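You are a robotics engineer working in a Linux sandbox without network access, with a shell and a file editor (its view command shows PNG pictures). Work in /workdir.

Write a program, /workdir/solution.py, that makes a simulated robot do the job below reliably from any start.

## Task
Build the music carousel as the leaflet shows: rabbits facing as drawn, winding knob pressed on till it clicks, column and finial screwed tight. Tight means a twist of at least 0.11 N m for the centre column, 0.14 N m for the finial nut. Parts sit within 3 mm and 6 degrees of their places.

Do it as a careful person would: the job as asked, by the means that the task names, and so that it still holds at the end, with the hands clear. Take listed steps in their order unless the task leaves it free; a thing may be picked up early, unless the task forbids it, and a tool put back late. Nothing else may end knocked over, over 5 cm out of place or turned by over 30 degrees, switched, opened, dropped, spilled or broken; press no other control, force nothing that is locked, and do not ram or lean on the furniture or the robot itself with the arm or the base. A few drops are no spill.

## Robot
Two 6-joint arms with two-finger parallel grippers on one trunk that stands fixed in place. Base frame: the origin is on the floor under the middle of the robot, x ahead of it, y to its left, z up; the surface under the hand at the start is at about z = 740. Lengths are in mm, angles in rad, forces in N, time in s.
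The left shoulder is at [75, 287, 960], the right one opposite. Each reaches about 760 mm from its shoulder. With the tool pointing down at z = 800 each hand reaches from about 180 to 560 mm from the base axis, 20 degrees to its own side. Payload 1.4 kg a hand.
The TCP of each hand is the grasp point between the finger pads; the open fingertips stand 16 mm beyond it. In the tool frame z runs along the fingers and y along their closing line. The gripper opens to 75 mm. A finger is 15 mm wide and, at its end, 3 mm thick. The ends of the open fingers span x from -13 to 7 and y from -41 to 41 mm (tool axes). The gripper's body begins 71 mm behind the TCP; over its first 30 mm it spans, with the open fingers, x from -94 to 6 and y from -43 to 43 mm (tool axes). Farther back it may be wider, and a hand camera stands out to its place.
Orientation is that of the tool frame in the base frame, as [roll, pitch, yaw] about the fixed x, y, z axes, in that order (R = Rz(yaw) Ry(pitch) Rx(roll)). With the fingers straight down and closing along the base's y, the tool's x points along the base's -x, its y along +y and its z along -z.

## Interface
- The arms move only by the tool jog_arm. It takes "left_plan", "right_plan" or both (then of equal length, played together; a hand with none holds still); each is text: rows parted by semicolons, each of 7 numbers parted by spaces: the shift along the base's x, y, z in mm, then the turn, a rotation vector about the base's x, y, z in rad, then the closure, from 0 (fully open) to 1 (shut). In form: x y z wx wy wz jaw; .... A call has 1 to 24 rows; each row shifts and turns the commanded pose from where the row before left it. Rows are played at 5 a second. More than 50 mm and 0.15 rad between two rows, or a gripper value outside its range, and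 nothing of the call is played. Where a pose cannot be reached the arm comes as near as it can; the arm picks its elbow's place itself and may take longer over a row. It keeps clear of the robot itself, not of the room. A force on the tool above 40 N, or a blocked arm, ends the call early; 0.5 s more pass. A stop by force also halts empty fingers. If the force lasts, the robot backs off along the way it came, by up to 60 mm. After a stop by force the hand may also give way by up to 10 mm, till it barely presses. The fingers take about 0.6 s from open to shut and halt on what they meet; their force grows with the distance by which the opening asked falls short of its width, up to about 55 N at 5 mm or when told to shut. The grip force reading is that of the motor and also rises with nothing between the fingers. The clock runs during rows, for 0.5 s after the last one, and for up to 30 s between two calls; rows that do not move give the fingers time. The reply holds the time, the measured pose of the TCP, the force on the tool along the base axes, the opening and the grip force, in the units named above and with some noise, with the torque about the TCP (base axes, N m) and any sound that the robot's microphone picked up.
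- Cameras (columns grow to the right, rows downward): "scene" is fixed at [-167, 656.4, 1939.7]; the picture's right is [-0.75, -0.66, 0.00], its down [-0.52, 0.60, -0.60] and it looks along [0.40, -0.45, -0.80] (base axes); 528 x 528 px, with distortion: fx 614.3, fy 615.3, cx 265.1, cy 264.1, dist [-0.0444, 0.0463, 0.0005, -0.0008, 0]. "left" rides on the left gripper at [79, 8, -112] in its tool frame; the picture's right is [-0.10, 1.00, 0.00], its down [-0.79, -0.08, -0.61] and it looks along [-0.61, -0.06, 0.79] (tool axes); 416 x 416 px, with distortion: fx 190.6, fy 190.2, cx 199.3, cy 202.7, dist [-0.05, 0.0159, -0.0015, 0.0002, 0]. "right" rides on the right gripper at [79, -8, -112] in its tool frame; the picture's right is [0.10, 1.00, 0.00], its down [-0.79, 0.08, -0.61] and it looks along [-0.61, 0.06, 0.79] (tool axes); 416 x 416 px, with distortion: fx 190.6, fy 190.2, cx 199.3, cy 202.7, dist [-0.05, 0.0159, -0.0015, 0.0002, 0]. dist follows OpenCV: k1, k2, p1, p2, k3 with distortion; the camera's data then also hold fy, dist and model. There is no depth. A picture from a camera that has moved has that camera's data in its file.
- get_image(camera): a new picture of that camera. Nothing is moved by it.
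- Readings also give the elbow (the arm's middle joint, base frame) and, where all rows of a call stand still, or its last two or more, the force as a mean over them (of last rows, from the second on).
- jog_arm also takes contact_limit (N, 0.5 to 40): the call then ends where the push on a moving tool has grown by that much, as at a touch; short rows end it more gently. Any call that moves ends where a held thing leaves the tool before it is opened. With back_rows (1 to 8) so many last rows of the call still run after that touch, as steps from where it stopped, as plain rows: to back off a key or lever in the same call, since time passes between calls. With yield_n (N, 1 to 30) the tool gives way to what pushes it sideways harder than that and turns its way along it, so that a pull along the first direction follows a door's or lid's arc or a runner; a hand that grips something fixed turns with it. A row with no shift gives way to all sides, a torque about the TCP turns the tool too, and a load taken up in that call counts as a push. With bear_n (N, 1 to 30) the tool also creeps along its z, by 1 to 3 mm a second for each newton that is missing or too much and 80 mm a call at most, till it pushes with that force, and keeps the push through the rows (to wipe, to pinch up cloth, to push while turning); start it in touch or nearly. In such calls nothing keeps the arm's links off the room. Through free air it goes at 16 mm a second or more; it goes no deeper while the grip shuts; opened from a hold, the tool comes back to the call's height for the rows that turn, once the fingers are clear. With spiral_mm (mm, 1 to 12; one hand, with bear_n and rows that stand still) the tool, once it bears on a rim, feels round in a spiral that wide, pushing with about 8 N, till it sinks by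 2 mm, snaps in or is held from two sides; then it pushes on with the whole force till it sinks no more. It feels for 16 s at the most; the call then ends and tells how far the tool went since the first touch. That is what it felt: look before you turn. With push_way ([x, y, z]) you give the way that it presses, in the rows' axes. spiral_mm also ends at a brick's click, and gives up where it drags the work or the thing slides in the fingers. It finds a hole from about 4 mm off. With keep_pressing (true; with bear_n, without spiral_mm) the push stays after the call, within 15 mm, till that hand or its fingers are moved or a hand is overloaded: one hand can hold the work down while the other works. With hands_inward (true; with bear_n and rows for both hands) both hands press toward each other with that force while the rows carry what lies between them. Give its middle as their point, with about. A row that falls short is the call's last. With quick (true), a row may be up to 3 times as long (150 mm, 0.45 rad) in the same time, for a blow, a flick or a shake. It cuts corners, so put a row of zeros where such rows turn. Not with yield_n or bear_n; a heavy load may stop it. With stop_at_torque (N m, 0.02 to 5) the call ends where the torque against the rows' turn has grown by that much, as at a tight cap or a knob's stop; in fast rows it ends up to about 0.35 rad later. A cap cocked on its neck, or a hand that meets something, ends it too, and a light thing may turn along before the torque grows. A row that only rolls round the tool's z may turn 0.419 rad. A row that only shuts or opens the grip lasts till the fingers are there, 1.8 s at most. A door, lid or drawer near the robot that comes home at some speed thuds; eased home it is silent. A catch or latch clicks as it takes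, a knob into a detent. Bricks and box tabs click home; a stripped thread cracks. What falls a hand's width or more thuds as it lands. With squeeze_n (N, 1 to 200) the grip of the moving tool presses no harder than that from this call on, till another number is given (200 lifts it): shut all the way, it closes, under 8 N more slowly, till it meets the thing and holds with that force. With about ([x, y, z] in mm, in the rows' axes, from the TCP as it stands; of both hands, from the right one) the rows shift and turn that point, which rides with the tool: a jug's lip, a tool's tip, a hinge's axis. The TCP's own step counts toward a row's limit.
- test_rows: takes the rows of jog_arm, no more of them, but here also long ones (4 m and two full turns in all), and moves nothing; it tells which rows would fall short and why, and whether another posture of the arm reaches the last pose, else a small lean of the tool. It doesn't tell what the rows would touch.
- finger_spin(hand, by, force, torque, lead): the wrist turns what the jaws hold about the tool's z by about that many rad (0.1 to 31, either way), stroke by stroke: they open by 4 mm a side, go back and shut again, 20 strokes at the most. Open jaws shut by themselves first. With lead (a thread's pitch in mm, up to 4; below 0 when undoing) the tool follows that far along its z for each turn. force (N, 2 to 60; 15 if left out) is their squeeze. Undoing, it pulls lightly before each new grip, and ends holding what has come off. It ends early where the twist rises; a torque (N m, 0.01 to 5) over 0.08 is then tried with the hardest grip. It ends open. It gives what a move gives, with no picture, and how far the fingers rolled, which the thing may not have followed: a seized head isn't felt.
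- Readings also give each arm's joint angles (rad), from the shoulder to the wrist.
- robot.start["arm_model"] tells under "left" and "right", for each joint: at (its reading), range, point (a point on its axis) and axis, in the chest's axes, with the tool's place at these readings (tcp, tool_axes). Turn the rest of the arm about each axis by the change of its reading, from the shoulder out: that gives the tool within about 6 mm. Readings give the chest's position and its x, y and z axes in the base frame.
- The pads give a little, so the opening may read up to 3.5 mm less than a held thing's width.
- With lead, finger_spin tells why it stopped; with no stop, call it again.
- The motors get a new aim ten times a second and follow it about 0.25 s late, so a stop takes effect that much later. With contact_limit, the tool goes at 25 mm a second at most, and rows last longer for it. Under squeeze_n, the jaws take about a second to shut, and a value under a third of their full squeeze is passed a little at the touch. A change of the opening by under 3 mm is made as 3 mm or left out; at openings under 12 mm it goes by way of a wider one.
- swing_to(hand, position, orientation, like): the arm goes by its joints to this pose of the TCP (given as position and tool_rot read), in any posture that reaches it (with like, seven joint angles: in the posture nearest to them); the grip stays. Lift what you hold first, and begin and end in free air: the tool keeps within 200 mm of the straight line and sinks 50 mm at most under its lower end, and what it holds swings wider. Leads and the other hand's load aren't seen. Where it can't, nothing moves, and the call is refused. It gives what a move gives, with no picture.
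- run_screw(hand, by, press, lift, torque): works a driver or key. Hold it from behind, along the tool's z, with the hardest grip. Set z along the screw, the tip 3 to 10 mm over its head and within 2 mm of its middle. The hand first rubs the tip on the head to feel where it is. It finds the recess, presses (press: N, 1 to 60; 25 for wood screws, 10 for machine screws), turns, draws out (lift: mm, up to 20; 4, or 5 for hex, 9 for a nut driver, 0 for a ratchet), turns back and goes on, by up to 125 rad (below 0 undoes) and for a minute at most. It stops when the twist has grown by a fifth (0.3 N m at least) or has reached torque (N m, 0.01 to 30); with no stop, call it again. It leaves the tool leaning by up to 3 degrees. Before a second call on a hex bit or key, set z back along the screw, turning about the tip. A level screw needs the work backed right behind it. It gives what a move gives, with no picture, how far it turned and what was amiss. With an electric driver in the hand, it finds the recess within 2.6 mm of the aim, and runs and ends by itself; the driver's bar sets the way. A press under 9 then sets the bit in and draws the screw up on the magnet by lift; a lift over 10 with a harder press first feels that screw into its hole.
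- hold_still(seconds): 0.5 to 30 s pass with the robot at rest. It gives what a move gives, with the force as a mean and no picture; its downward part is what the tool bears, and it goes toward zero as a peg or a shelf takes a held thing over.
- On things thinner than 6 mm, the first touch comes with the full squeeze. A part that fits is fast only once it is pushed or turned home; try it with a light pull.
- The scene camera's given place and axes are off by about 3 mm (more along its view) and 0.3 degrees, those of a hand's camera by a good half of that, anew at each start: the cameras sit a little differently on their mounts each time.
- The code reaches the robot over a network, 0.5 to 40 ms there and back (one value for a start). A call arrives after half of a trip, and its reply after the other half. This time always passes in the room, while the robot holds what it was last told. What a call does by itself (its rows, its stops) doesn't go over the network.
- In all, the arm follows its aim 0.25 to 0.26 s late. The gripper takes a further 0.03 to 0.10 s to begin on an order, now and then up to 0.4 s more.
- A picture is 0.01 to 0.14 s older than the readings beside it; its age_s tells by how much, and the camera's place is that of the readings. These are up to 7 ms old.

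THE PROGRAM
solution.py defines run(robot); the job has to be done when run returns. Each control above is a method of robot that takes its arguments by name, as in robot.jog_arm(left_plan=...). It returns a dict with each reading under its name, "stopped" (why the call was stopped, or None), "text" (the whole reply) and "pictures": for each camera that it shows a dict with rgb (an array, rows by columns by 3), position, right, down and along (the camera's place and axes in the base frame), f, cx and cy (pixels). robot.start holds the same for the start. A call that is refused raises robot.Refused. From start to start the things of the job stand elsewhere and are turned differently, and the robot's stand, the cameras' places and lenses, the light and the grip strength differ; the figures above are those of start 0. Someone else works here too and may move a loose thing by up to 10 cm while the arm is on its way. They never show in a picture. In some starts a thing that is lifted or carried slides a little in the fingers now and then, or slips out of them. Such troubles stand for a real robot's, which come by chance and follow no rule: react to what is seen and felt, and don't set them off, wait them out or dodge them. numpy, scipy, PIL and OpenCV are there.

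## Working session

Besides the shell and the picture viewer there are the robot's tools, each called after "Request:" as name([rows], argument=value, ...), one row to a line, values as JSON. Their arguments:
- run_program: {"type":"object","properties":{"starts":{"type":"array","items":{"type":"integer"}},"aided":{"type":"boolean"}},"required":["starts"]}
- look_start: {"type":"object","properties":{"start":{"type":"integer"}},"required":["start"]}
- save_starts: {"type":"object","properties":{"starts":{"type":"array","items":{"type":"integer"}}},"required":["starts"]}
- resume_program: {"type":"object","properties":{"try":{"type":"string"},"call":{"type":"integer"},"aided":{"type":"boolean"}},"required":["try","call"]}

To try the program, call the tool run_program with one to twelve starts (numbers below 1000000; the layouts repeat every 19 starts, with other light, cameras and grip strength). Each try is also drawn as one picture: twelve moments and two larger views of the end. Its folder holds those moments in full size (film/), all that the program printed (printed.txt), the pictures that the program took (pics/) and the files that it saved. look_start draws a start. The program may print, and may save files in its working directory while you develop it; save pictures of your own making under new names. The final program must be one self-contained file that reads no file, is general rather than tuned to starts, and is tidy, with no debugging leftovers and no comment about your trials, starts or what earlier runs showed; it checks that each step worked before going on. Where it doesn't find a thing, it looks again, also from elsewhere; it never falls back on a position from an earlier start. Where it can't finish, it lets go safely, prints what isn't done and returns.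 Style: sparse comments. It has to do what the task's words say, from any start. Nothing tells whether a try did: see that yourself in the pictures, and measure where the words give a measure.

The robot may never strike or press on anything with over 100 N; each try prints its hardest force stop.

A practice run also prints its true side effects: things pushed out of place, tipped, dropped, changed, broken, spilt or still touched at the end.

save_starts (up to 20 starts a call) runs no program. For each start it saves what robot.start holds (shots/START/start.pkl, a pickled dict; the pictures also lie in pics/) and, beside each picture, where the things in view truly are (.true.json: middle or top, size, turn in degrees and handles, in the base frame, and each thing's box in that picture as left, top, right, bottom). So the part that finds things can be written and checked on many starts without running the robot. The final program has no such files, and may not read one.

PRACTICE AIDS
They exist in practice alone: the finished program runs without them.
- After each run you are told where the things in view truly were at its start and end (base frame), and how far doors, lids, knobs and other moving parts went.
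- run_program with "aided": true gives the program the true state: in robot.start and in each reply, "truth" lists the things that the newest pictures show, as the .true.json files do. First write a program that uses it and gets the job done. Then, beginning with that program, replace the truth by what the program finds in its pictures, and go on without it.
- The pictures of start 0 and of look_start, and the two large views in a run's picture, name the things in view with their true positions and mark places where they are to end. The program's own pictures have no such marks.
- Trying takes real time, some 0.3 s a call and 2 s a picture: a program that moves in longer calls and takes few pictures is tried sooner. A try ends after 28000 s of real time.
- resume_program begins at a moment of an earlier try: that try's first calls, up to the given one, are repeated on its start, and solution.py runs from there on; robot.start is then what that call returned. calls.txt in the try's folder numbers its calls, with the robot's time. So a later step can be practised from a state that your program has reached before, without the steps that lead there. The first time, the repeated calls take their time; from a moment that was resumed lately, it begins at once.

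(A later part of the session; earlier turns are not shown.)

Request:
run_program(starts=[203,204,205,206,207,208,209,210,211,212,213,214])

```text
start 203: the program ran to its end; ended at 1255 s after 756 calls; force stops 0; side effects: none; picture: runs/048_start203/film.png
truly, at the start (base frame, mm): music box case middle [433.0, -323.0, 785.0], turned -103.0 degrees; clockwork movement middle [329.0, -98.0, 773.0], turned -94.0 degrees; small gear middle [339.0, -23.0, 752.0], turned -94.0 degrees; large gear middle [350.0, 61.0, 752.0], turned -94.0 degrees; carousel deck middle [505.0, 56.0, 756.0], turned -94.0 degrees; carousel turntable middle [536.0, -565.0, 754.0], turned -89.0 degrees; little tree middle [454.0, -101.0, 769.0], turned -94.0 degrees; little tree middle [524.0, -106.0, 769.0], turned -94.0 degrees; wooden rabbit middle [415.0, -537.0, 768.0], turned -89.0 degrees; brass pole middle [350.0, -538.0, 779.0], turned -89.0 degrees; wooden rabbit middle [417.0, -602.0, 768.0], turned -89.0 degrees; brass pole middle [351.0, -593.0, 779.0], turned -89.0 degrees; wooden rabbit middle [418.0, -667.0, 768.0], turned -89.0 degrees; brass pole middle [352.0, -648.0, 779.0], turned -89.0 degrees; wooden rabbit middle [419.0, -732.0, 768.0], turned -89.0 degrees; brass pole middle [354.0, -703.0, 779.0], turned -89.0 degrees
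truly, at the end (base frame, mm): music box case middle [433.0, -323.0, 785.0], turned -103.0 degrees; clockwork movement middle [420.0, -260.0, 776.0], turned -103.0 degrees; small gear middle [423.0, -291.0, 773.0], turned -104.0 degrees; large gear middle [429.0, -342.0, 773.0], turned -103.0 degrees; carousel deck middle [433.0, -323.0, 789.0], turned -103.0 degrees; carousel turntable middle [429.0, -342.0, 809.0], turned -105.0 degrees; little tree middle [467.0, -255.0, 813.0], turned -137.0 degrees; little tree middle [499.0, -285.0, 813.0], turned -103.0 degrees; wooden rabbit middle [395.0, -333.0, 829.0], turned -105.0 degrees; brass pole middle [454.0, -385.0, 840.0], turned -55.0 degrees; wooden rabbit middle [420.0, -377.0, 829.0], turned -15.0 degrees; brass pole middle [387.0, -367.0, 840.0], turned -60.0 degrees; striped canopy middle [429.0, -342.0, 887.0], turned -106.0 degrees; winding knob middle [420.0, -260.0, 801.0], turned -43.0 degrees; finial nut middle [429.0, -342.0, 918.0], turned -49.0 degrees; daisy t-shirt middle [532.0, 287.0, 784.0], its own corners (two of the hem, then the upper outer ends) [[540.0, 193.0, 743.0], [514.0, 297.0, 742.0], [661.0, 206.0, 752.0], [473.0, 218.0, 741.0]], the middle of its top edge [564.0, 397.0, 745.0], 12% lying open
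The carousel is built.

start 204: the program ran to its end; ended at 1358 s after 818 calls; force stops 0; side effects: none; picture: runs/048_start204/film.png
truly, at the start (base frame, mm): music box case middle [556.0, 27.0, 785.0], turned -86.0 degrees; clockwork movement middle [394.0, 218.0, 773.0], turned -85.0 degrees; small gear middle [392.0, 293.0, 752.0], turned -85.0 degrees; large gear middle [390.0, 378.0, 752.0], turned -85.0 degrees; carousel deck middle [544.0, 397.0, 756.0], turned -85.0 degrees; carousel turntable middle [584.0, -223.0, 754.0], turned -91.0 degrees; little tree middle [588.0, 240.0, 769.0], turned -85.0 degrees; wooden rabbit middle [465.0, -191.0, 768.0], turned -91.0 degrees; brass pole middle [400.0, -191.0, 779.0], turned -91.0 degrees; wooden rabbit middle [464.0, -256.0, 768.0], turned -91.0 degrees; brass pole middle [399.0, -246.0, 779.0], turned -91.0 degrees; wooden rabbit middle [463.0, -321.0, 768.0], turned -91.0 degrees; brass pole middle [398.0, -301.0, 779.0], turned -91.0 degrees; wooden rabbit middle [462.0, -386.0, 768.0], turned -91.0 degrees; brass pole middle [398.0, -356.0, 779.0], turned -91.0 degrees; striped canopy middle [583.0, -368.0, 762.0], turned -91.0 degrees
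truly, at the end (base frame, mm): music box case middle [357.0, -5.0, 785.0], turned -79.0 degrees; carousel deck middle [357.0, -5.0, 789.0], turned -79.0 degrees; carousel turntable middle [361.0, -25.0, 809.0], turned -77.0 degrees; little tree middle [360.0, 71.0, 813.0], turned -109.0 degrees; little tree middle [400.0, 57.0, 813.0], turned -109.0 degrees; striped canopy middle [360.0, -24.0, 887.0], turned -78.0 degrees; winding knob middle [318.0, 46.0, 801.0], turned -172.0 degrees; centre column middle [361.0, -25.0, 867.0], turned -15.0 degrees; finial nut middle [361.0, -25.0, 918.0], turned -110.0 degrees; right carousel tray middle [508.0, -307.0, 748.0], turned -91.0 degrees
The carousel is built.

start 205: the program ran to its end; ended at 1717 s after 915 calls; force stops 0; side effects: none; picture: runs/048_start205/film.png
truly, at the start (base frame, mm): music box case middle [528.0, 46.0, 785.0], turned -96.0 degrees; clockwork movement middle [384.0, 240.0, 773.0], turned -93.0 degrees; small gear middle [393.0, 315.0, 752.0], turned -93.0 degrees; large gear middle [403.0, 400.0, 752.0], turned -93.0 degrees; carousel deck middle [558.0, 396.0, 756.0], turned -93.0 degrees; carousel turntable middle [590.0, -230.0, 754.0], turned -90.0 degrees; little tree middle [509.0, 238.0, 769.0], turned -93.0 degrees; little tree middle [579.0, 234.0, 769.0], turned -93.0 degrees; wooden rabbit middle [470.0, -200.0, 768.0], turned -90.0 degrees; brass pole middle [405.0, -200.0, 779.0], turned -90.0 degrees; wooden rabbit middle [470.0, -265.0, 768.0], turned -90.0 degrees; brass pole middle [405.0, -255.0, 779.0], turned -90.0 degrees; wooden rabbit middle [470.0, -330.0, 768.0], turned -90.0 degrees; brass pole middle [405.0, -310.0, 779.0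], turned -90.0 degrees; wooden rabbit middle [470.0, -395.0, 768.0], turned -90.0 degrees; brass pole middle [405.0, -365.0, 779.0], turned -90.0 degrees
truly, at the end (base frame, mm): music box case middle [347.0, -26.0, 785.0], turned -91.0 degrees; carousel deck middle [347.0, -27.0, 789.0], turned -91.0 degrees; carousel turntable middle [347.0, -46.0, 809.0], turned -89.0 degrees; little tree middle [366.0, 47.0, 813.0], turned -121.0 degrees; little tree middle [403.0, 24.0, 813.0], turned -121.0 degrees; wooden rabbit middle [311.0, -47.0, 829.0], turned -89.0 degrees; brass pole middle [382.0, -81.0, 840.0], turned -73.0 degrees; wooden rabbit middle [346.0, -82.0, 829.0], turned 1.0 degrees; brass pole middle [381.0, -12.0, 840.0], turned -42.0 degrees; wooden rabbit middle [383.0, -47.0, 829.0], turned 91.0 degrees; brass pole middle [312.0, -13.0, 840.0], turned -50.0 degrees; wooden rabbit middle [347.0, -11.0, 829.0], turned -179.0 degrees; brass pole middle [313.0, -82.0, 840.0], turned -106.0 degrees; striped canopy middle [347.0, -46.0, 887.0], turned -92.0 degrees; winding knob middle [319.0, 32.0, 801.0], turned 177.0 degrees; centre column middle [347.0, -46.0, 867.0], turned -34.0 degrees
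The carousel is built.

start 206: the program ran to its end; ended at 1274 s after 783 calls; force stops 0; side effects: none; picture: runs/048_start206/film.png
truly, at the start (base frame, mm): music box case middle [456.0, -311.0, 785.0], turned -102.0 degrees; clockwork movement middle [335.0, -123.0, 773.0], turned -90.0 degrees; small gear middle [340.0, -48.0, 752.0], turned -90.0 degrees; large gear middle [344.0, 37.0, 752.0], turned -90.0 degrees; carousel deck middle [499.0, 42.0, 756.0], turned -90.0 degrees; carousel turntable middle [544.0, -555.0, 754.0], turned -91.0 degrees; little tree middle [460.0, -118.0, 769.0], turned -90.0 degrees; little tree middle [530.0, -117.0, 769.0], turned -90.0 degrees; wooden rabbit middle [425.0, -523.0, 768.0], turned -91.0 degrees; brass pole middle [360.0, -523.0, 779.0], turned -91.0 degrees; wooden rabbit middle [424.0, -588.0, 768.0], turned -91.0 degrees; brass pole middle [359.0, -578.0, 779.0], turned -91.0 degrees; wooden rabbit middle [424.0, -653.0, 768.0], turned -91.0 degrees; brass pole middle [359.0, -633.0, 779.0], turned -91.0 degrees; wooden rabbit middle [423.0, -718.0, 768.0], turned -91.0 degrees; brass pole middle [358.0, -688.0, 779.0], turned -91.0 degrees
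truly, at the end (base frame, mm): music box case middle [456.0, -312.0, 785.0], turned -102.0 degrees; clockwork movement middle [440.0, -249.0, 776.0], turned -101.0 degrees; small gear middle [445.0, -280.0, 773.0], turned -102.0 degrees; large gear middle [452.0, -331.0, 773.0], turned -102.0 degrees; carousel deck middle [456.0, -312.0, 789.0], turned -102.0 degrees; carousel turntable middle [452.0, -331.0, 809.0], turned -104.0 degrees; little tree middle [489.0, -243.0, 813.0], turned -102.0 degrees; little tree middle [521.0, -272.0, 813.0], turned -102.0 degrees; wooden rabbit middle [417.0, -322.0, 829.0], turned -104.0 degrees; brass pole middle [477.0, -373.0, 840.0], turned -54.0 degrees; wooden rabbit middle [443.0, -366.0, 829.0], turned -14.0 degrees; brass pole middle [410.0, -357.0, 840.0], turned -58.0 degrees; striped canopy middle [451.0, -331.0, 887.0], turned -104.0 degrees; winding knob middle [440.0, -249.0, 801.0], turned -41.0 degrees; finial nut middle [452.0, -331.0, 918.0], turned -37.0 degrees; daisy t-shirt middle [532.0, 287.0, 784.0], its own corners (two of the hem, then the upper outer ends) [[540.0, 193.0, 743.0], [514.0, 297.0, 742.0], [661.0, 206.0, 752.0], [473.0, 218.0, 741.0]], the middle of its top edge [564.0, 397.0, 745.0], 12% lying open
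The carousel is built.

start 207: the program ran to its end; ended at 1310 s after 785 calls; force stops 0; side effects: none; picture: runs/048_start207/film.png
truly, at the start (base frame, mm): music box case middle [546.0, 37.0, 785.0], turned -97.0 degrees; clockwork movement middle [371.0, 242.0, 773.0], turned -96.0 degrees; small gear middle [385.0, 316.0, 752.0], turned -96.0 degrees; large gear middle [399.0, 400.0, 752.0], turned -96.0 degrees; carousel deck middle [554.0, 388.0, 756.0], turned -96.0 degrees; carousel turntable middle [591.0, -206.0, 754.0], turned -89.0 degrees; little tree middle [496.0, 233.0, 769.0], turned -96.0 degrees; little tree middle [566.0, 225.0, 769.0], turned -96.0 degrees; wooden rabbit middle [470.0, -178.0, 768.0], turned -89.0 degrees; brass pole middle [406.0, -179.0, 779.0], turned -89.0 degrees; wooden rabbit middle [472.0, -243.0, 768.0], turned -89.0 degrees; brass pole middle [407.0, -234.0, 779.0], turned -89.0 degrees; wooden rabbit middle [473.0, -308.0, 768.0], turned -89.0 degrees; brass pole middle [408.0, -289.0, 779.0], turned -89.0 degrees; wooden rabbit middle [474.0, -373.0, 768.0], turned -89.0 degrees; brass pole middle [409.0, -344.0, 779.0], turned -89.0 degrees
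truly, at the end (base frame, mm): music box case middle [350.0, -11.0, 785.0], turned -91.0 degrees; carousel deck middle [349.0, -12.0, 789.0], turned -91.0 degrees; carousel turntable middle [349.0, -31.0, 809.0], turned -93.0 degrees; little tree middle [368.0, 62.0, 813.0], turned -121.0 degrees; little tree middle [405.0, 40.0, 813.0], turned -121.0 degrees; wooden rabbit middle [313.0, -30.0, 829.0], turned -93.0 degrees; striped canopy middle [349.0, -32.0, 887.0], turned -91.0 degrees; winding knob middle [323.0, 47.0, 801.0], turned 178.0 degrees; centre column middle [350.0, -31.0, 867.0], turned -31.0 degrees; finial nut middle [350.0, -31.0, 918.0], turned -91.0 degrees; left carousel tray middle [489.0, 344.0, 747.0], turned -96.0 degrees; right carousel tray middle [517.0, -292.0, 748.0], turned -89.0 degrees
The carousel is built.

start 208: the program ran to its end; ended at 1373 s after 789 calls; force stops 0; side effects: none; picture: runs/048_start208/film.png
truly, at the start (base frame, mm): music box case middle [530.0, 14.0, 785.0], turned -90.0 degrees; clockwork movement middle [377.0, 243.0, 773.0], turned -96.0 degrees; small gear middle [390.0, 317.0, 752.0], turned -96.0 degrees; large gear middle [404.0, 401.0, 752.0], turned -96.0 degrees; carousel deck middle [559.0, 389.0, 756.0], turned -96.0 degrees; carousel turntable middle [589.0, -213.0, 754.0], turned -89.0 degrees; little tree middle [502.0, 234.0, 769.0], turned -96.0 degrees; little tree middle [571.0, 227.0, 769.0], turned -96.0 degrees; wooden rabbit middle [469.0, -186.0, 768.0], turned -89.0 degrees; brass pole middle [404.0, -187.0, 779.0], turned -89.0 degrees; wooden rabbit middle [470.0, -251.0, 768.0], turned -89.0 degrees; brass pole middle [405.0, -242.0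, 779.0], turned -89.0 degrees; wooden rabbit middle [472.0, -316.0, 768.0], turned -89.0 degrees; brass pole middle [406.0, -297.0, 779.0], turned -89.0 degrees; wooden rabbit middle [473.0, -381.0, 768.0], turned -89.0 degrees; brass pole middle [407.0, -352.0, 779.0], turned -89.0 degrees
truly, at the end (base frame, mm): music box case middle [351.0, -6.0, 785.0], turned -83.0 degrees; carousel deck middle [350.0, -6.0, 789.0], turned -83.0 degrees; carousel turntable middle [353.0, -26.0, 809.0], turned -81.0 degrees; little tree middle [359.0, 69.0, 813.0], turned -114.0 degrees; little tree middle [398.0, 52.0, 813.0], turned -113.0 degrees; wooden rabbit middle [318.0, -31.0, 829.0], turned -81.0 degrees; wooden rabbit middle [359.0, -61.0, 829.0], turned 9.0 degrees; brass pole middle [325.0, -65.0, 840.0], turned -95.0 degrees; striped canopy middle [353.0, -27.0, 887.0], turned -84.0 degrees; winding knob middle [315.0, 48.0, 801.0], turned -179.0 degrees; finial nut middle [353.0, -26.0, 918.0], turned -43.0 degrees; right carousel tray middle [516.0, -300.0, 748.0], turned -89.0 degrees
The carousel is built.

start 209: the program ran to its end; ended at 1327 s after 771 calls; force stops 0; side effects: none; picture: runs/048_start209/film.png
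truly, at the start (base frame, mm): music box case middle [549.0, 12.0, 785.0], turned -64.0 degrees; clockwork movement middle [373.0, 220.0, 773.0], turned -82.0 degrees; small gear middle [368.0, 295.0, 752.0], turned -82.0 degrees; large gear middle [361.0, 380.0, 752.0], turned -82.0 degrees; carousel deck middle [514.0, 406.0, 756.0], turned -82.0 degrees; carousel turntable middle [595.0, -226.0, 754.0], turned -91.0 degrees; little tree middle [496.0, 242.0, 769.0], turned -82.0 degrees; little tree middle [565.0, 251.0, 769.0], turned -82.0 degrees; wooden rabbit middle [476.0, -194.0, 768.0], turned -91.0 degrees; brass pole middle [411.0, -193.0, 779.0], turned -91.0 degrees; wooden rabbit middle [475.0, -259.0, 768.0], turned -91.0 degrees; brass pole middle [410.0, -248.0, 779.0], turned -91.0 degrees; wooden rabbit middle [474.0, -324.0, 768.0], turned -91.0 degrees; brass pole middle [409.0, -303.0, 779.0], turned -91.0 degrees; wooden rabbit middle [473.0, -389.0, 768.0], turned -91.0 degrees; brass pole middle [409.0, -358.0, 779.0], turned -91.0 degrees
truly, at the end (base frame, mm): music box case middle [354.0, -1.0, 785.0], turned -61.0 degrees; carousel deck middle [355.0, -1.0, 789.0], turned -61.0 degrees; carousel turntable middle [364.0, -19.0, 809.0], turned -60.0 degrees; little tree middle [335.0, 72.0, 813.0], turned -121.0 degrees; little tree middle [377.0, 71.0, 813.0], turned -121.0 degrees; wooden rabbit middle [333.0, -36.0, 829.0], turned -60.0 degrees; wooden rabbit middle [382.0, -50.0, 829.0], turned 30.0 degrees; brass pole middle [376.0, 29.0, 840.0], turned -48.0 degrees; wooden rabbit middle [395.0, 0.0, 829.0], turned 120.0 degrees; brass pole middle [317.0, -6.0, 840.0], turned -45.0 degrees; wooden rabbit middle [346.0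, 12.0, 829.0], turned -150.0 degrees; brass pole middle [352.0, -66.0, 840.0], turned -74.0 degrees; striped canopy middle [363.0, -19.0, 887.0], turned -66.0 degrees; winding knob middle [301.0, 36.0, 801.0], turned -150.0 degrees; centre column middle [364.0, -19.0, 867.0], turned -31.0 degrees; finial nut middle [364.0, -19.0, 918.0], turned -41.0 degrees
The carousel is built.

start 210: the program ran to its end; ended at 1393 s after 836 calls; force stops 0; side effects: none; picture: runs/048_start210/film.png
truly, at the start (base frame, mm): music box case middle [525.0, 95.0, 785.0], turned -83.0 degrees; clockwork movement middle [399.0, 280.0, 773.0], turned -89.0 degrees; small gear middle [402.0, 355.0, 752.0], turned -89.0 degrees; large gear middle [405.0, 440.0, 752.0], turned -89.0 degrees; carousel deck middle [560.0, 449.0, 756.0], turned -89.0 degrees; carousel turntable middle [590.0, -180.0, 754.0], turned -90.0 degrees; little tree middle [524.0, 288.0, 769.0], turned -89.0 degrees; little tree middle [594.0, 289.0, 769.0], turned -89.0 degrees; wooden rabbit middle [470.0, -150.0, 768.0], turned -90.0 degrees; brass pole middle [405.0, -150.0, 779.0], turned -90.0 degrees; wooden rabbit middle [470.0, -215.0, 768.0], turned -90.0 degrees; brass pole middle [405.0, -205.0, 779.0], turned -90.0 degrees; wooden rabbit middle [470.0, -280.0, 768.0], turned -90.0 degrees; brass pole middle [405.0, -260.0, 779.0], turned -90.0 degrees; wooden rabbit middle [470.0, -345.0, 768.0], turned -90.0 degrees; brass pole middle [405.0, -315.0, 779.0], turned -90.0 degrees
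truly, at the end (base frame, mm): music box case middle [361.0, 5.0, 785.0], turned -76.0 degrees; carousel deck middle [361.0, 5.0, 789.0], turned -76.0 degrees; carousel turntable middle [366.0, -15.0, 809.0], turned -78.0 degrees; little tree middle [360.0, 81.0, 813.0], turned -129.0 degrees; little tree middle [401.0, 69.0, 813.0], turned -136.0 degrees; wooden rabbit middle [331.0, -21.0, 829.0], turned -78.0 degrees; brass pole middle [407.0, -42.0, 840.0], turned -65.0 degrees; wooden rabbit middle [373.0, -50.0, 829.0], turned 12.0 degrees; brass pole middle [393.0, 26.0, 840.0], turned -90.0 degrees; wooden rabbit middle [401.0, -8.0, 829.0], turned 102.0 degrees; brass pole middle [325.0, 12.0, 840.0], turned -32.0 degrees; wooden rabbit middle [359.0, 21.0, 829.0], turned -168.0 degrees; brass pole middle [339.0, -55.0, 840.0], turned -93.0 degrees; striped canopy middle [366.0, -15.0, 887.0], turned -83.0 degrees; winding knob middle [320.0, 55.0, 801.0], turned -167.0 degrees; centre column middle [366.0, -15.0, 867.0], turned -46.0 degrees
The carousel is built.

start 211: the program ran to its end; ended at 1372 s after 802 calls; force stops 0; side effects: none; picture: runs/048_start211/film.png
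truly, at the start (base frame, mm): music box case middle [530.0, 33.0, 785.0], turned -91.0 degrees; clockwork movement middle [356.0, 254.0, 773.0], turned -103.0 degrees; small gear middle [378.0, 326.0, 752.0], turned -103.0 degrees; large gear middle [402.0, 408.0, 752.0], turned -103.0 degrees; carousel deck middle [554.0, 377.0, 756.0], turned -103.0 degrees; carousel turntable middle [596.0, -237.0, 754.0], turned -92.0 degrees; little tree middle [479.0, 231.0, 769.0], turned -103.0 degrees; little tree middle [547.0, 215.0, 769.0], turned -103.0 degrees; wooden rabbit middle [477.0, -203.0, 768.0], turned -92.0 degrees; brass pole middle [412.0, -201.0, 779.0], turned -92.0 degrees; wooden rabbit middle [475.0, -268.0, 768.0], turned -92.0 degrees; brass pole middle [410.0, -256.0, 779.0], turned -92.0 degrees; wooden rabbit middle [473.0, -333.0, 768.0], turned -92.0 degrees; brass pole middle [409.0, -311.0, 779.0], turned -92.0 degrees; wooden rabbit middle [471.0, -398.0, 768.0], turned -92.0 degrees; brass pole middle [407.0, -366.0, 779.0], turned -92.0 degrees
truly, at the end (base frame, mm): music box case middle [363.0, -9.0, 785.0], turned -84.0 degrees; carousel deck middle [363.0, -9.0, 789.0], turned -84.0 degrees; carousel turntable middle [365.0, -28.0, 809.0], turned -84.0 degrees; little tree middle [373.0, 66.0, 813.0], turned -143.0 degrees; little tree middle [412.0, 48.0, 813.0], turned -144.0 degrees; brass pole middle [395.0, 10.0, 840.0], turned -73.0 degrees; brass pole middle [327.0, 2.0, 840.0], turned -40.0 degrees; wooden rabbit middle [361.0, 7.0, 829.0], turned -174.0 degrees; brass pole middle [334.0, -66.0, 840.0], turned -98.0 degrees; striped canopy middle [365.0, -29.0, 887.0], turned -84.0 degrees; winding knob middle [329.0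, 47.0, 801.0], turned -175.0 degrees; centre column middle [365.0, -29.0, 867.0], turned -24.0 degrees; finial nut middle [365.0, -29.0, 918.0], turned -25.0 degrees; left carousel tray middle [484.0, 342.0, 747.0], turned -103.0 degrees; right carousel tray middle [518.0, -320.0, 748.0], turned -92.0 degrees
The carousel is built.

start 212: the program ran to its end; ended at 1334 s after 778 calls; force stops 0; side effects: none; picture: runs/048_start212/film.png
truly, at the start (base frame, mm): music box case middle [525.0, 40.0, 785.0], turned -94.0 degrees; clockwork movement middle [381.0, 210.0, 773.0], turned -83.0 degrees; small gear middle [377.0, 285.0, 752.0], turned -83.0 degrees; large gear middle [372.0, 370.0, 752.0], turned -83.0 degrees; carousel deck middle [525.0, 393.0, 756.0], turned -83.0 degrees; carousel turntable middle [590.0, -230.0, 754.0], turned -90.0 degrees; little tree middle [505.0, 230.0, 769.0], turned -83.0 degrees; little tree middle [574.0, 238.0, 769.0], turned -83.0 degrees; wooden rabbit middle [470.0, -200.0, 768.0], turned -90.0 degrees; brass pole middle [405.0, -200.0, 779.0], turned -90.0 degrees; wooden rabbit middle [470.0, -265.0, 768.0], turned -90.0 degrees; brass pole middle [405.0, -255.0, 779.0], turned -90.0 degrees; wooden rabbit middle [470.0, -330.0, 768.0], turned -90.0 degrees; brass pole middle [405.0, -310.0, 779.0], turned -90.0 degrees; wooden rabbit middle [470.0, -395.0, 768.0], turned -90.0 degrees; brass pole middle [405.0, -365.0, 779.0], turned -90.0 degrees
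truly, at the end (base frame, mm): music box case middle [339.0, -11.0, 785.0], turned -89.0 degrees; carousel deck middle [339.0, -11.0, 789.0], turned -89.0 degrees; carousel turntable middle [339.0, -31.0, 809.0], turned -87.0 degrees; little tree middle [355.0, 63.0, 813.0], turned -119.0 degrees; little tree middle [392.0, 42.0, 813.0], turned -119.0 degrees; brass pole middle [307.0, -68.0, 840.0], turned -42.0 degrees; striped canopy middle [339.0, -31.0, 887.0], turned -89.0 degrees; winding knob middle [310.0, 47.0, 801.0], turned -148.0 degrees; centre column middle [339.0, -31.0, 867.0], turned -29.0 degrees; finial nut middle [339.0, -31.0, 918.0], turned -64.0 degrees; left carousel tray middle [471.0, 336.0, 747.0], turned -83.0 degrees; right carousel tray middle [515.0, -315.0, 748.0], turned -90.0 degrees
The carousel is built.

start 213: the program ran to its end; ended at 1377 s after 810 calls; force stops 0; side effects: none; picture: runs/048_start213/film.png
truly, at the start (base frame, mm): music box case middle [552.0, 11.0, 785.0], turned -93.0 degrees; clockwork movement middle [384.0, 208.0, 773.0], turned -97.0 degrees; small gear middle [397.0, 281.0, 752.0], turned -97.0 degrees; large gear middle [413.0, 365.0, 752.0], turned -97.0 degrees; carousel deck middle [567.0, 352.0, 756.0], turned -97.0 degrees; carousel turntable middle [587.0, -229.0, 754.0], turned -88.0 degrees; little tree middle [508.0, 198.0, 769.0], turned -97.0 degrees; wooden rabbit middle [466.0, -204.0, 768.0], turned -88.0 degrees; brass pole middle [401.0, -207.0, 779.0], turned -88.0 degrees; wooden rabbit middle [468.0, -269.0, 768.0], turned -88.0 degrees; brass pole middle [403.0, -262.0, 779.0], turned -88.0 degrees; wooden rabbit middle [471.0, -334.0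, 768.0], turned -88.0 degrees; brass pole middle [405.0, -317.0, 779.0], turned -88.0 degrees; wooden rabbit middle [474.0, -399.0, 768.0], turned -88.0 degrees; brass pole middle [408.0, -372.0, 779.0], turned -88.0 degrees; striped canopy middle [593.0, -374.0, 762.0], turned -88.0 degrees
truly, at the end (base frame, mm): music box case middle [347.0, 1.0, 785.0], turned -87.0 degrees; carousel deck middle [347.0, 0.0, 789.0], turned -86.0 degrees; carousel turntable middle [348.0, -19.0, 809.0], turned -85.0 degrees; little tree middle [359.0, 75.0, 813.0], turned -117.0 degrees; little tree middle [398.0, 56.0, 813.0], turned -116.0 degrees; wooden rabbit middle [312.0, -22.0, 829.0], turned -85.0 degrees; brass pole middle [386.0, -50.0, 840.0], turned -72.0 degrees; wooden rabbit middle [351.0, -55.0, 829.0], turned 5.0 degrees; brass pole middle [379.0, 19.0, 840.0], turned -71.0 degrees; wooden rabbit middle [384.0, -16.0, 829.0], turned 95.0 degrees; brass pole middle [311.0, 12.0, 840.0], turned -42.0 degrees; wooden rabbit middle [346.0, 17.0, 829.0], turned -175.0 degrees; brass pole middle [317.0, -57.0, 840.0], turned -99.0 degrees; striped canopy middle [348.0, -19.0, 887.0], turned -86.0 degrees; winding knob middle [315.0, 57.0, 801.0], turned -146.0 degrees; centre column middle [348.0, -19.0, 867.0], turned -26.0 degrees
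The carousel is built.

start 214: the program ran to its end; ended at 1308 s after 769 calls; force stops 0; side effects: none; picture: runs/048_start214/film.png
truly, at the start (base frame, mm): music box case middle [560.0, 14.0, 785.0], turned -103.0 degrees; clockwork movement middle [387.0, 236.0, 773.0], turned -93.0 degrees; small gear middle [397.0, 311.0, 752.0], turned -93.0 degrees; large gear middle [407.0, 395.0, 752.0], turned -93.0 degrees; carousel deck middle [562.0, 391.0, 756.0], turned -93.0 degrees; carousel turntable middle [582.0, -225.0, 754.0], turned -89.0 degrees; little tree middle [512.0, 233.0, 769.0], turned -93.0 degrees; little tree middle [582.0, 229.0, 769.0], turned -93.0 degrees; wooden rabbit middle [462.0, -196.0, 768.0], turned -89.0 degrees; brass pole middle [397.0, -197.0, 779.0], turned -89.0 degrees; wooden rabbit middle [463.0, -261.0, 768.0], turned -89.0 degrees; brass pole middle [397.0, -252.0, 779.0], turned -89.0 degrees; wooden rabbit middle [463.0, -326.0, 768.0], turned -89.0 degrees; brass pole middle [398.0, -307.0, 779.0], turned -89.0 degrees; wooden rabbit middle [464.0, -391.0, 768.0], turned -89.0 degrees; brass pole middle [399.0, -362.0, 779.0], turned -89.0 degrees
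truly, at the end (base frame, mm): music box case middle [359.0, -10.0, 785.0], turned -96.0 degrees; carousel deck middle [359.0, -10.0, 789.0], turned -96.0 degrees; carousel turntable middle [357.0, -30.0, 809.0], turned -97.0 degrees; little tree middle [384.0, 62.0, 813.0], turned -126.0 degrees; little tree middle [419.0, 36.0, 813.0], turned -127.0 degrees; wooden rabbit middle [321.0, -25.0, 829.0], turned -97.0 degrees; brass pole middle [387.0, -68.0, 840.0], turned -85.0 degrees; wooden rabbit middle [352.0, -65.0, 829.0], turned -7.0 degrees; brass pole middle [395.0, 0.0, 840.0], turned -52.0 degrees; wooden rabbit middle [392.0, -35.0, 829.0], turned 83.0 degrees; brass pole middle [326.0, 9.0, 840.0], turned -19.0 degrees; wooden rabbit middle [361.0, 6.0, 829.0], turned 173.0 degrees; brass pole middle [318.0, -60.0, 840.0], turned -52.0 degrees; striped canopy middle [357.0, -29.0, 887.0], turned -94.0 degrees; winding knob middle [337.0, 51.0, 801.0], turned -157.0 degrees; centre column middle [357.0, -30.0, 867.0], turned -36.0 degrees
The carousel is built.
```

```bash
cd /workdir && cmp solution.py /tmp/final_d.py && echo same; ls runs/048_start205 runs/048_start205/film; for s in $(seq 203 214); do d=runs/048_start$s; echo "$s: $(cat $d/printed.txt | tr '\n' '|') calls $(wc -l < $d/calls.txt) pics $(ls $d/pics | grep -c png)"; done; head -c 1500 runs/048_start205/calls.txt; echo; cat dev/fp.py
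```

```text
same
runs/048_start205:
calls.txt
film
film.png
pics
printed.txt
solution.py

runs/048_start205/film:
00_0s.png
01_47s.png
02_100s.png
03_161s.png
04_261s.png
05_409s.png
06_643s.png
07_791s.png
08_994s.png
09_1229s.png
10_1514s.png
11_1717s.png
203: The carousel is built.| calls 756 pics 225
204: The carousel is built.| calls 818 pics 239
205: The carousel is built.| calls 915 pics 270
206: The carousel is built.| calls 783 pics 232
207: The carousel is built.| calls 785 pics 226
208: The carousel is built.| calls 789 pics 227
209: The carousel is built.| calls 771 pics 221
210: The carousel is built.| calls 836 pics 229
211: The carousel is built.| calls 802 pics 234
212: The carousel is built.| calls 778 pics 231
213: The carousel is built.| calls 810 pics 238
214: The carousel is built.| calls 769 pics 230
1 3.7 s jog_arm
2 7.9 s jog_arm
3 7.9 s get_image
4 13.9 s jog_arm
5 13.9 s get_image
6 17.8 s jog_arm
7 17.8 s get_image
8 22.2 s jog_arm
9 22.2 s get_image
10 26.7 s jog_arm
11 26.7 s get_image
12 28.5 s jog_arm
13 30.2 s jog_arm
14 31.1 s jog_arm
15 32.1 s jog_arm
16 32.1 s get_image
17 33.4 s jog_arm
18 34.4 s jog_arm
19 34.4 s get_image
20 36.5 s jog_arm
21 36.5 s get_image
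22 41.1 s jog_arm
23 43.5 s jog_arm
24 44.4 s jog_arm
25 45.5 s jog_arm
26 47.4 s jog_arm
27 47.4 s get_image
28 51.7 s jog_arm
29 51.7 s get_image
30 53.8 s jog_arm
31 55.6 s jog_arm
32 55.6 s get_image
33 58.1 s jog_arm
34 58.1 s get_image
35 60.5 s jog_arm
36 60.5 s get_image
37 65.2 s jog_arm
38 65.2 s get_image
39 67.6 s jog_arm
40 68.5 s jog_arm
41 69.5 s jog_arm
42 69.5 s get_image
43 71.4 s jog_arm
44 72.3 s jog_arm
45 72.3 s get_image
46 75.3 s jog_arm
47 75.3 s get_image
48 77.3 s jog_arm
49 78.4 s jog_arm
50 80.3 s jog_arm
51 80.3 s get_image
52 86.2 s jog_arm
53 86.2 s get_image
54 88.0 s jog_arm
55 89.2 s jog_arm
56 90.1 s jog_arm
57 90.1 s get_image
58 92.2 s jog_arm
59 92.2 s get_image
60 94.2 s jog_arm
61 94.2 s get_image
62 99.9 s jog_arm
63 99.9 s get_image
64 102.2 s jog_arm
65 103.2 s jog_arm
66 104.1 s jog_arm
67 104.1 s get_image
68 105.9 s jog_arm
69 106.8 s jog_arm
70 107.8 s jog_arm
71 107.8 s get_image
72 109.6 s jog_arm
73 109.6 s get_image
74 113.2 s jog_arm
75 116.9 s jog_arm
76 116.9 s get_image
77 119.0 s jog_arm
78 120.1 s jog_arm
79 122.0 s jog_arm
80 122.0 s get_image
# fp.py RUNDIR n0 n1 [cols size]: pictures of a final-build run by call number
import cv2,glob,numpy as np,json,sys
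d=glob.glob('/workdir/runs/'+sys.argv[1]+'*')[0]+'/'; n0,n1=int(sys.argv[2]),int(sys.argv[3]); cols,size=(int(x) for x in (sys.argv[4:6] or (6,250)))
fs=sorted((f for f in glob.glob(d+'pics/*.png') if not f.split('/')[-1].startswith('000')),key=lambda f:int(f.split('/')[-1].split('_')[0]))
gets=[int(l.split()[0]) for l in open(d+'calls.txt') if 'get_image' in l]
ims=[]
for f,g in zip(fs,gets):
    if not n0<=g<=n1: continue
    a=cv2.imread(f)
    if 'scene' not in f: a=a[::-1,::-1][60:416,30:386]
    a=cv2.resize(a,(size,size)); p=json.load(open(f[:-4]+'.json'))['position']
    cv2.putText(a,str(g)+' '+str(np.round(p).astype(int)),(4,16),0,0.45,(0,255,255),1); ims.append(a)
while len(ims)%cols: ims.append(ims[0]*0)
cv2.imwrite('/workdir/v/a.png',np.vstack([np.hstack(ims[i:i+cols]) for i in range(0,len(ims),cols)]))
```

View /workdir/runs/048_start205/film.png

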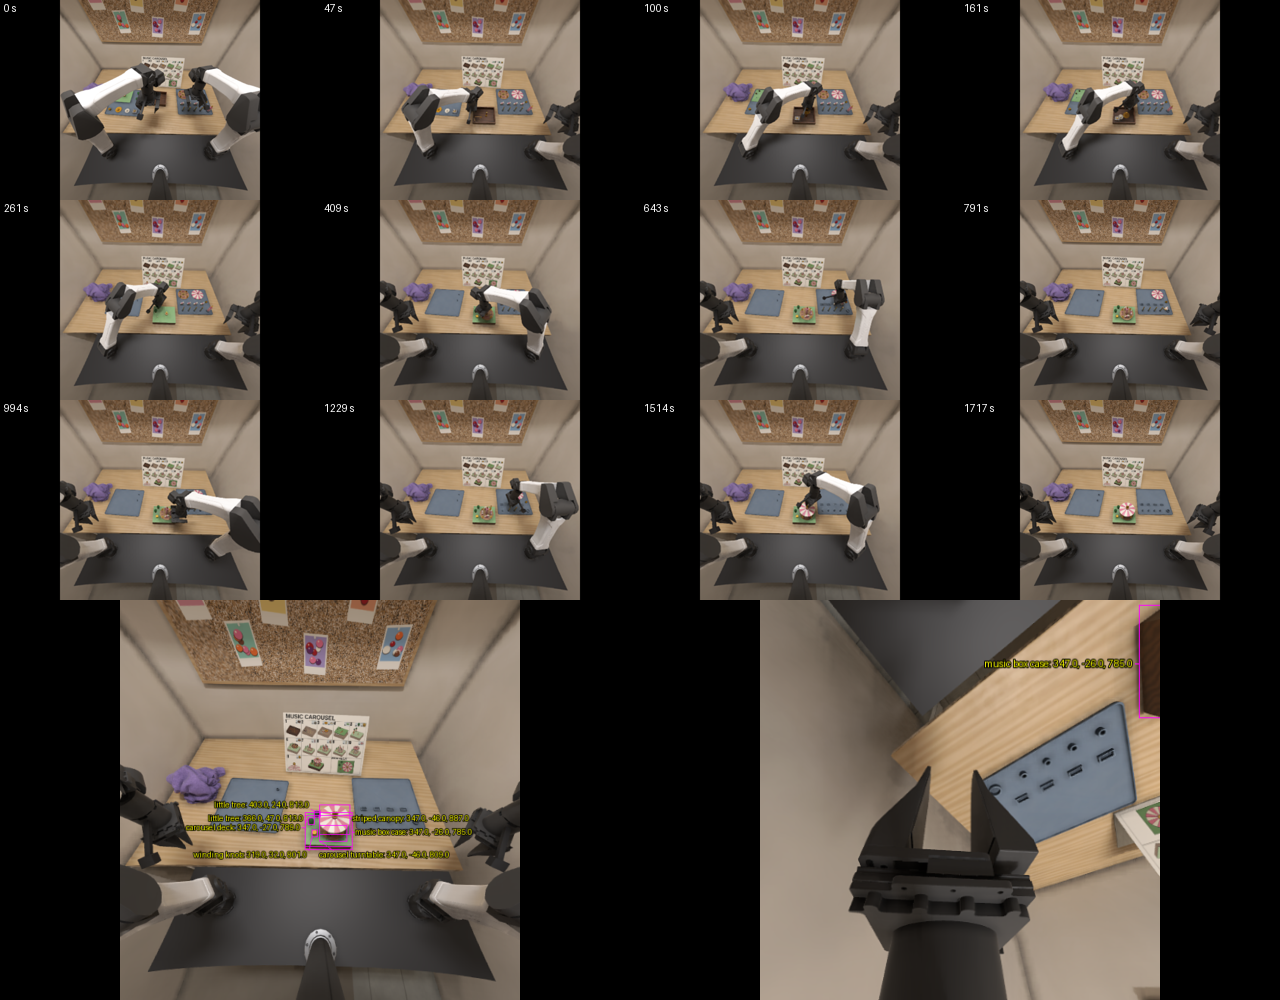

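```bash
cd /workdir && for s in $(seq 203 214); do python - <<E
import re
L=[l.split() for l in open('runs/048_start$s/calls.txt')]
t=[float(l[1]) for l in L]
gaps=[(int(L[i][0]),round(t[i]-t[i-1])) for i in range(1,len(L)) if t[i]-t[i-1]>16]
from collections import Counter
print($s,dict(Counter(l[3] for l in L)),gaps)
E
done; awk '$2>740 && $2<1260' runs/048_start205/calls.txt | sed -n '1p;$p'; python dev/fp.py 048_start205 520 720 8 190
```

```text
203 {'jog_arm': 513, 'get_image': 222, 'hold_still': 21} [(431, 23)]
204 {'jog_arm': 561, 'get_image': 236, 'hold_still': 21} []
205 {'jog_arm': 624, 'get_image': 267, 'hold_still': 24} [(438, 34), (456, 32), (490, 35), (532, 34), (569, 29)]
206 {'jog_arm': 533, 'get_image': 229, 'hold_still': 21} [(452, 30)]
207 {'jog_arm': 541, 'get_image': 223, 'hold_still': 21} []
208 {'jog_arm': 541, 'get_image': 224, 'hold_still': 24} []
209 {'jog_arm': 532, 'get_image': 218, 'hold_still': 21} []
210 {'jog_arm': 559, 'get_image': 226, 'hold_still': 51} []
211 {'jog_arm': 550, 'get_image': 231, 'hold_still': 21} []
212 {'jog_arm': 526, 'get_image': 228, 'hold_still': 24} []
213 {'jog_arm': 554, 'get_image': 235, 'hold_still': 21} []
214 {'jog_arm': 521, 'get_image': 227, 'hold_still': 21} []
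438 773.0 s jog_arm
652 1259.8 s jog_arm
```

View /workdir/v/a.png

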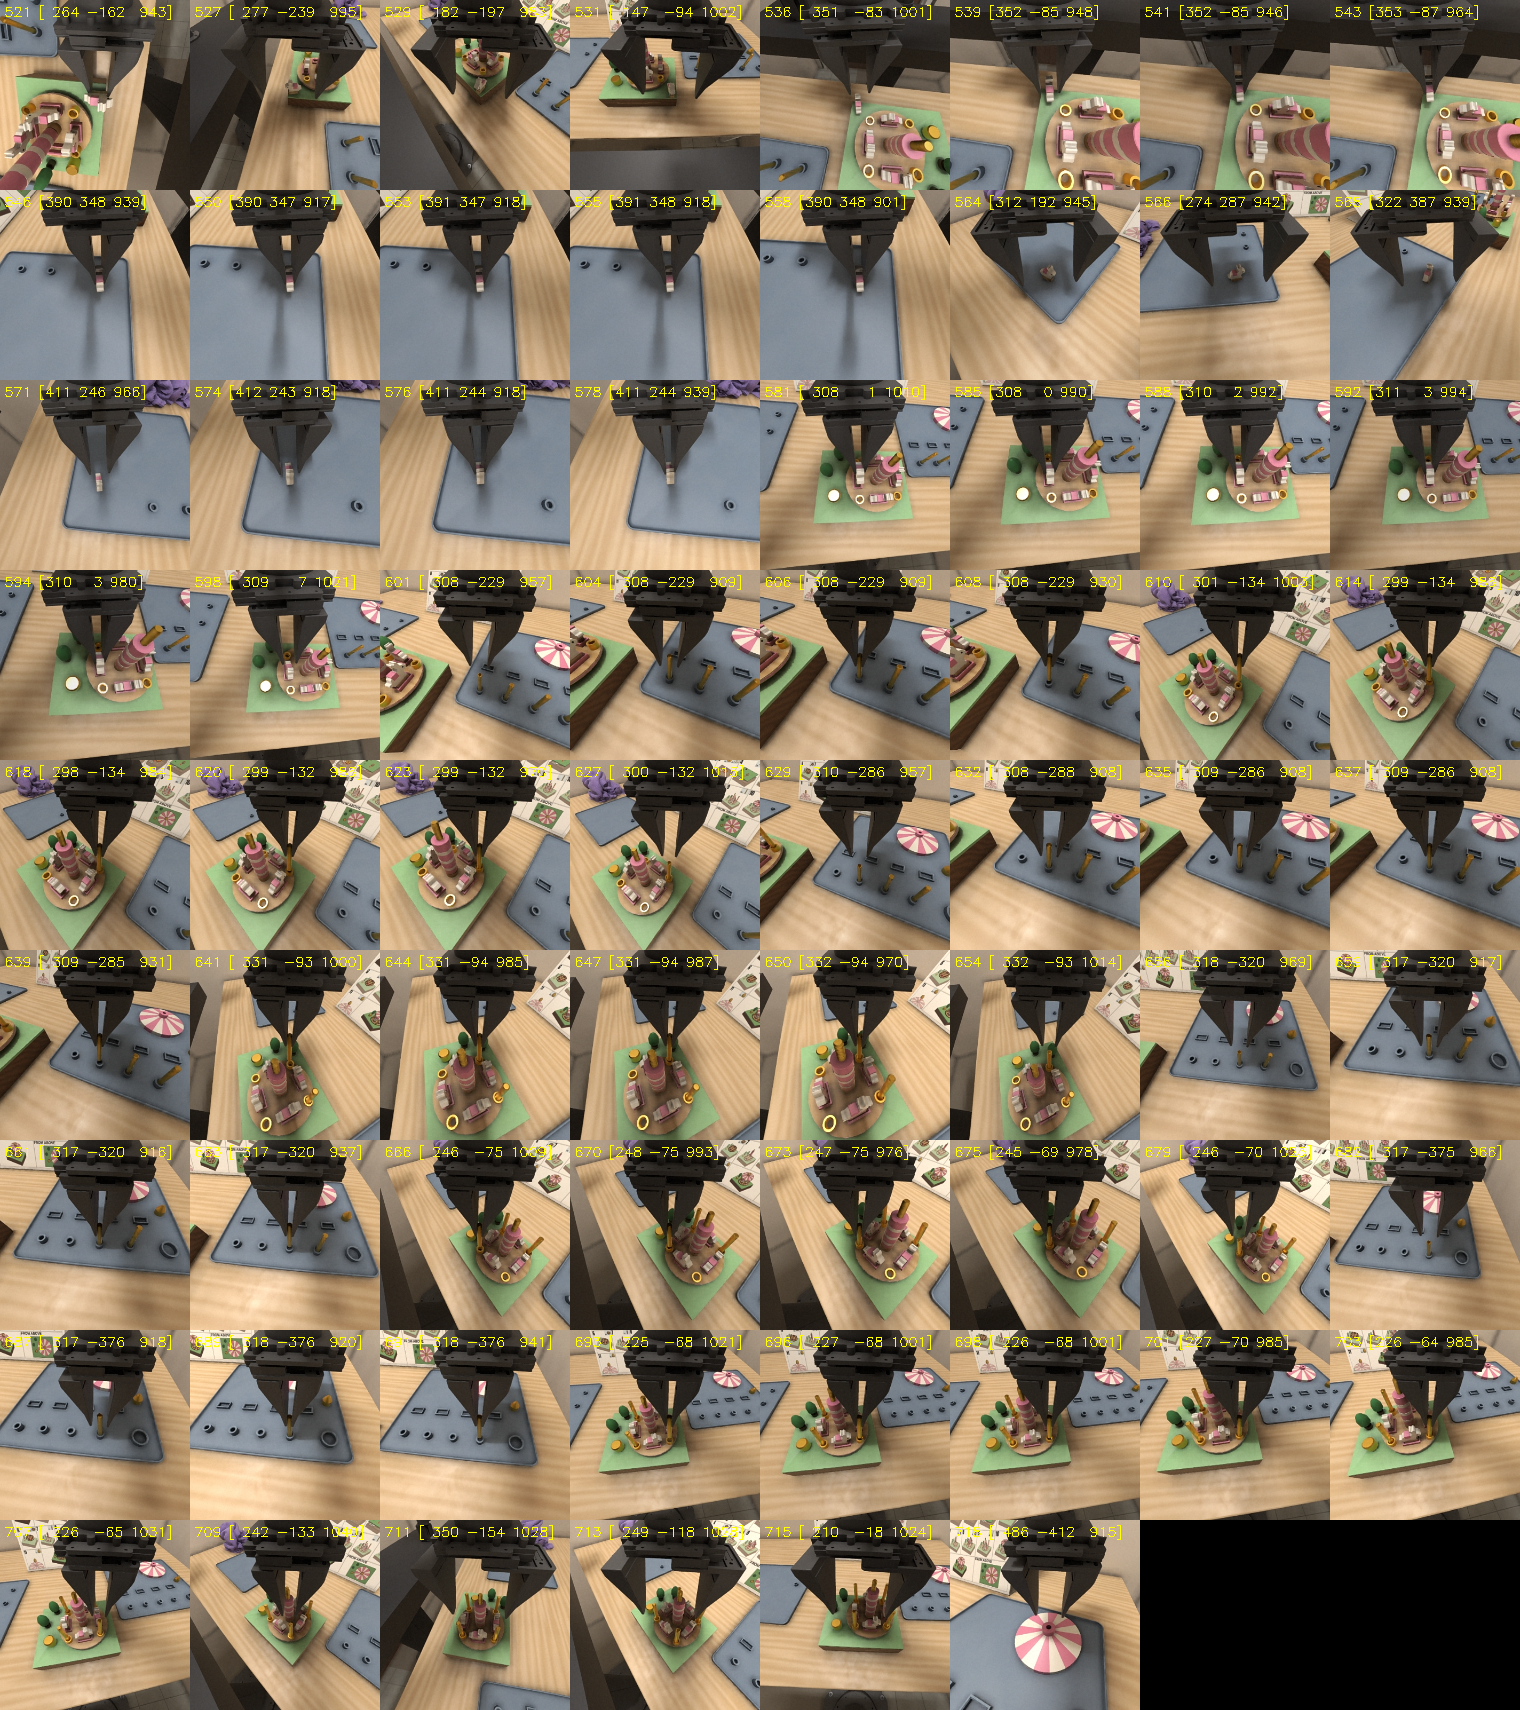

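```bash
cd /workdir && python dev/fp.py 048_start205 420 520 8 190 && cp v/a.png v/s205.png && python dev/fp.py 048_start203 412 462 8 190 && cp v/a.png v/s203.png && python dev/fp.py 048_start206 435 490 8 190 && cp v/a.png v/s206.png && python - <<'E'
import cv2,numpy as np
a=cv2.imread('/workdir/v/s203.png');b=cv2.imread('/workdir/v/s206.png')
cv2.imwrite('/workdir/v/b.png',np.vstack([a,np.full((12,a.shape[1],3),255,np.uint8),b]))
E
```

```text
(no output)
```

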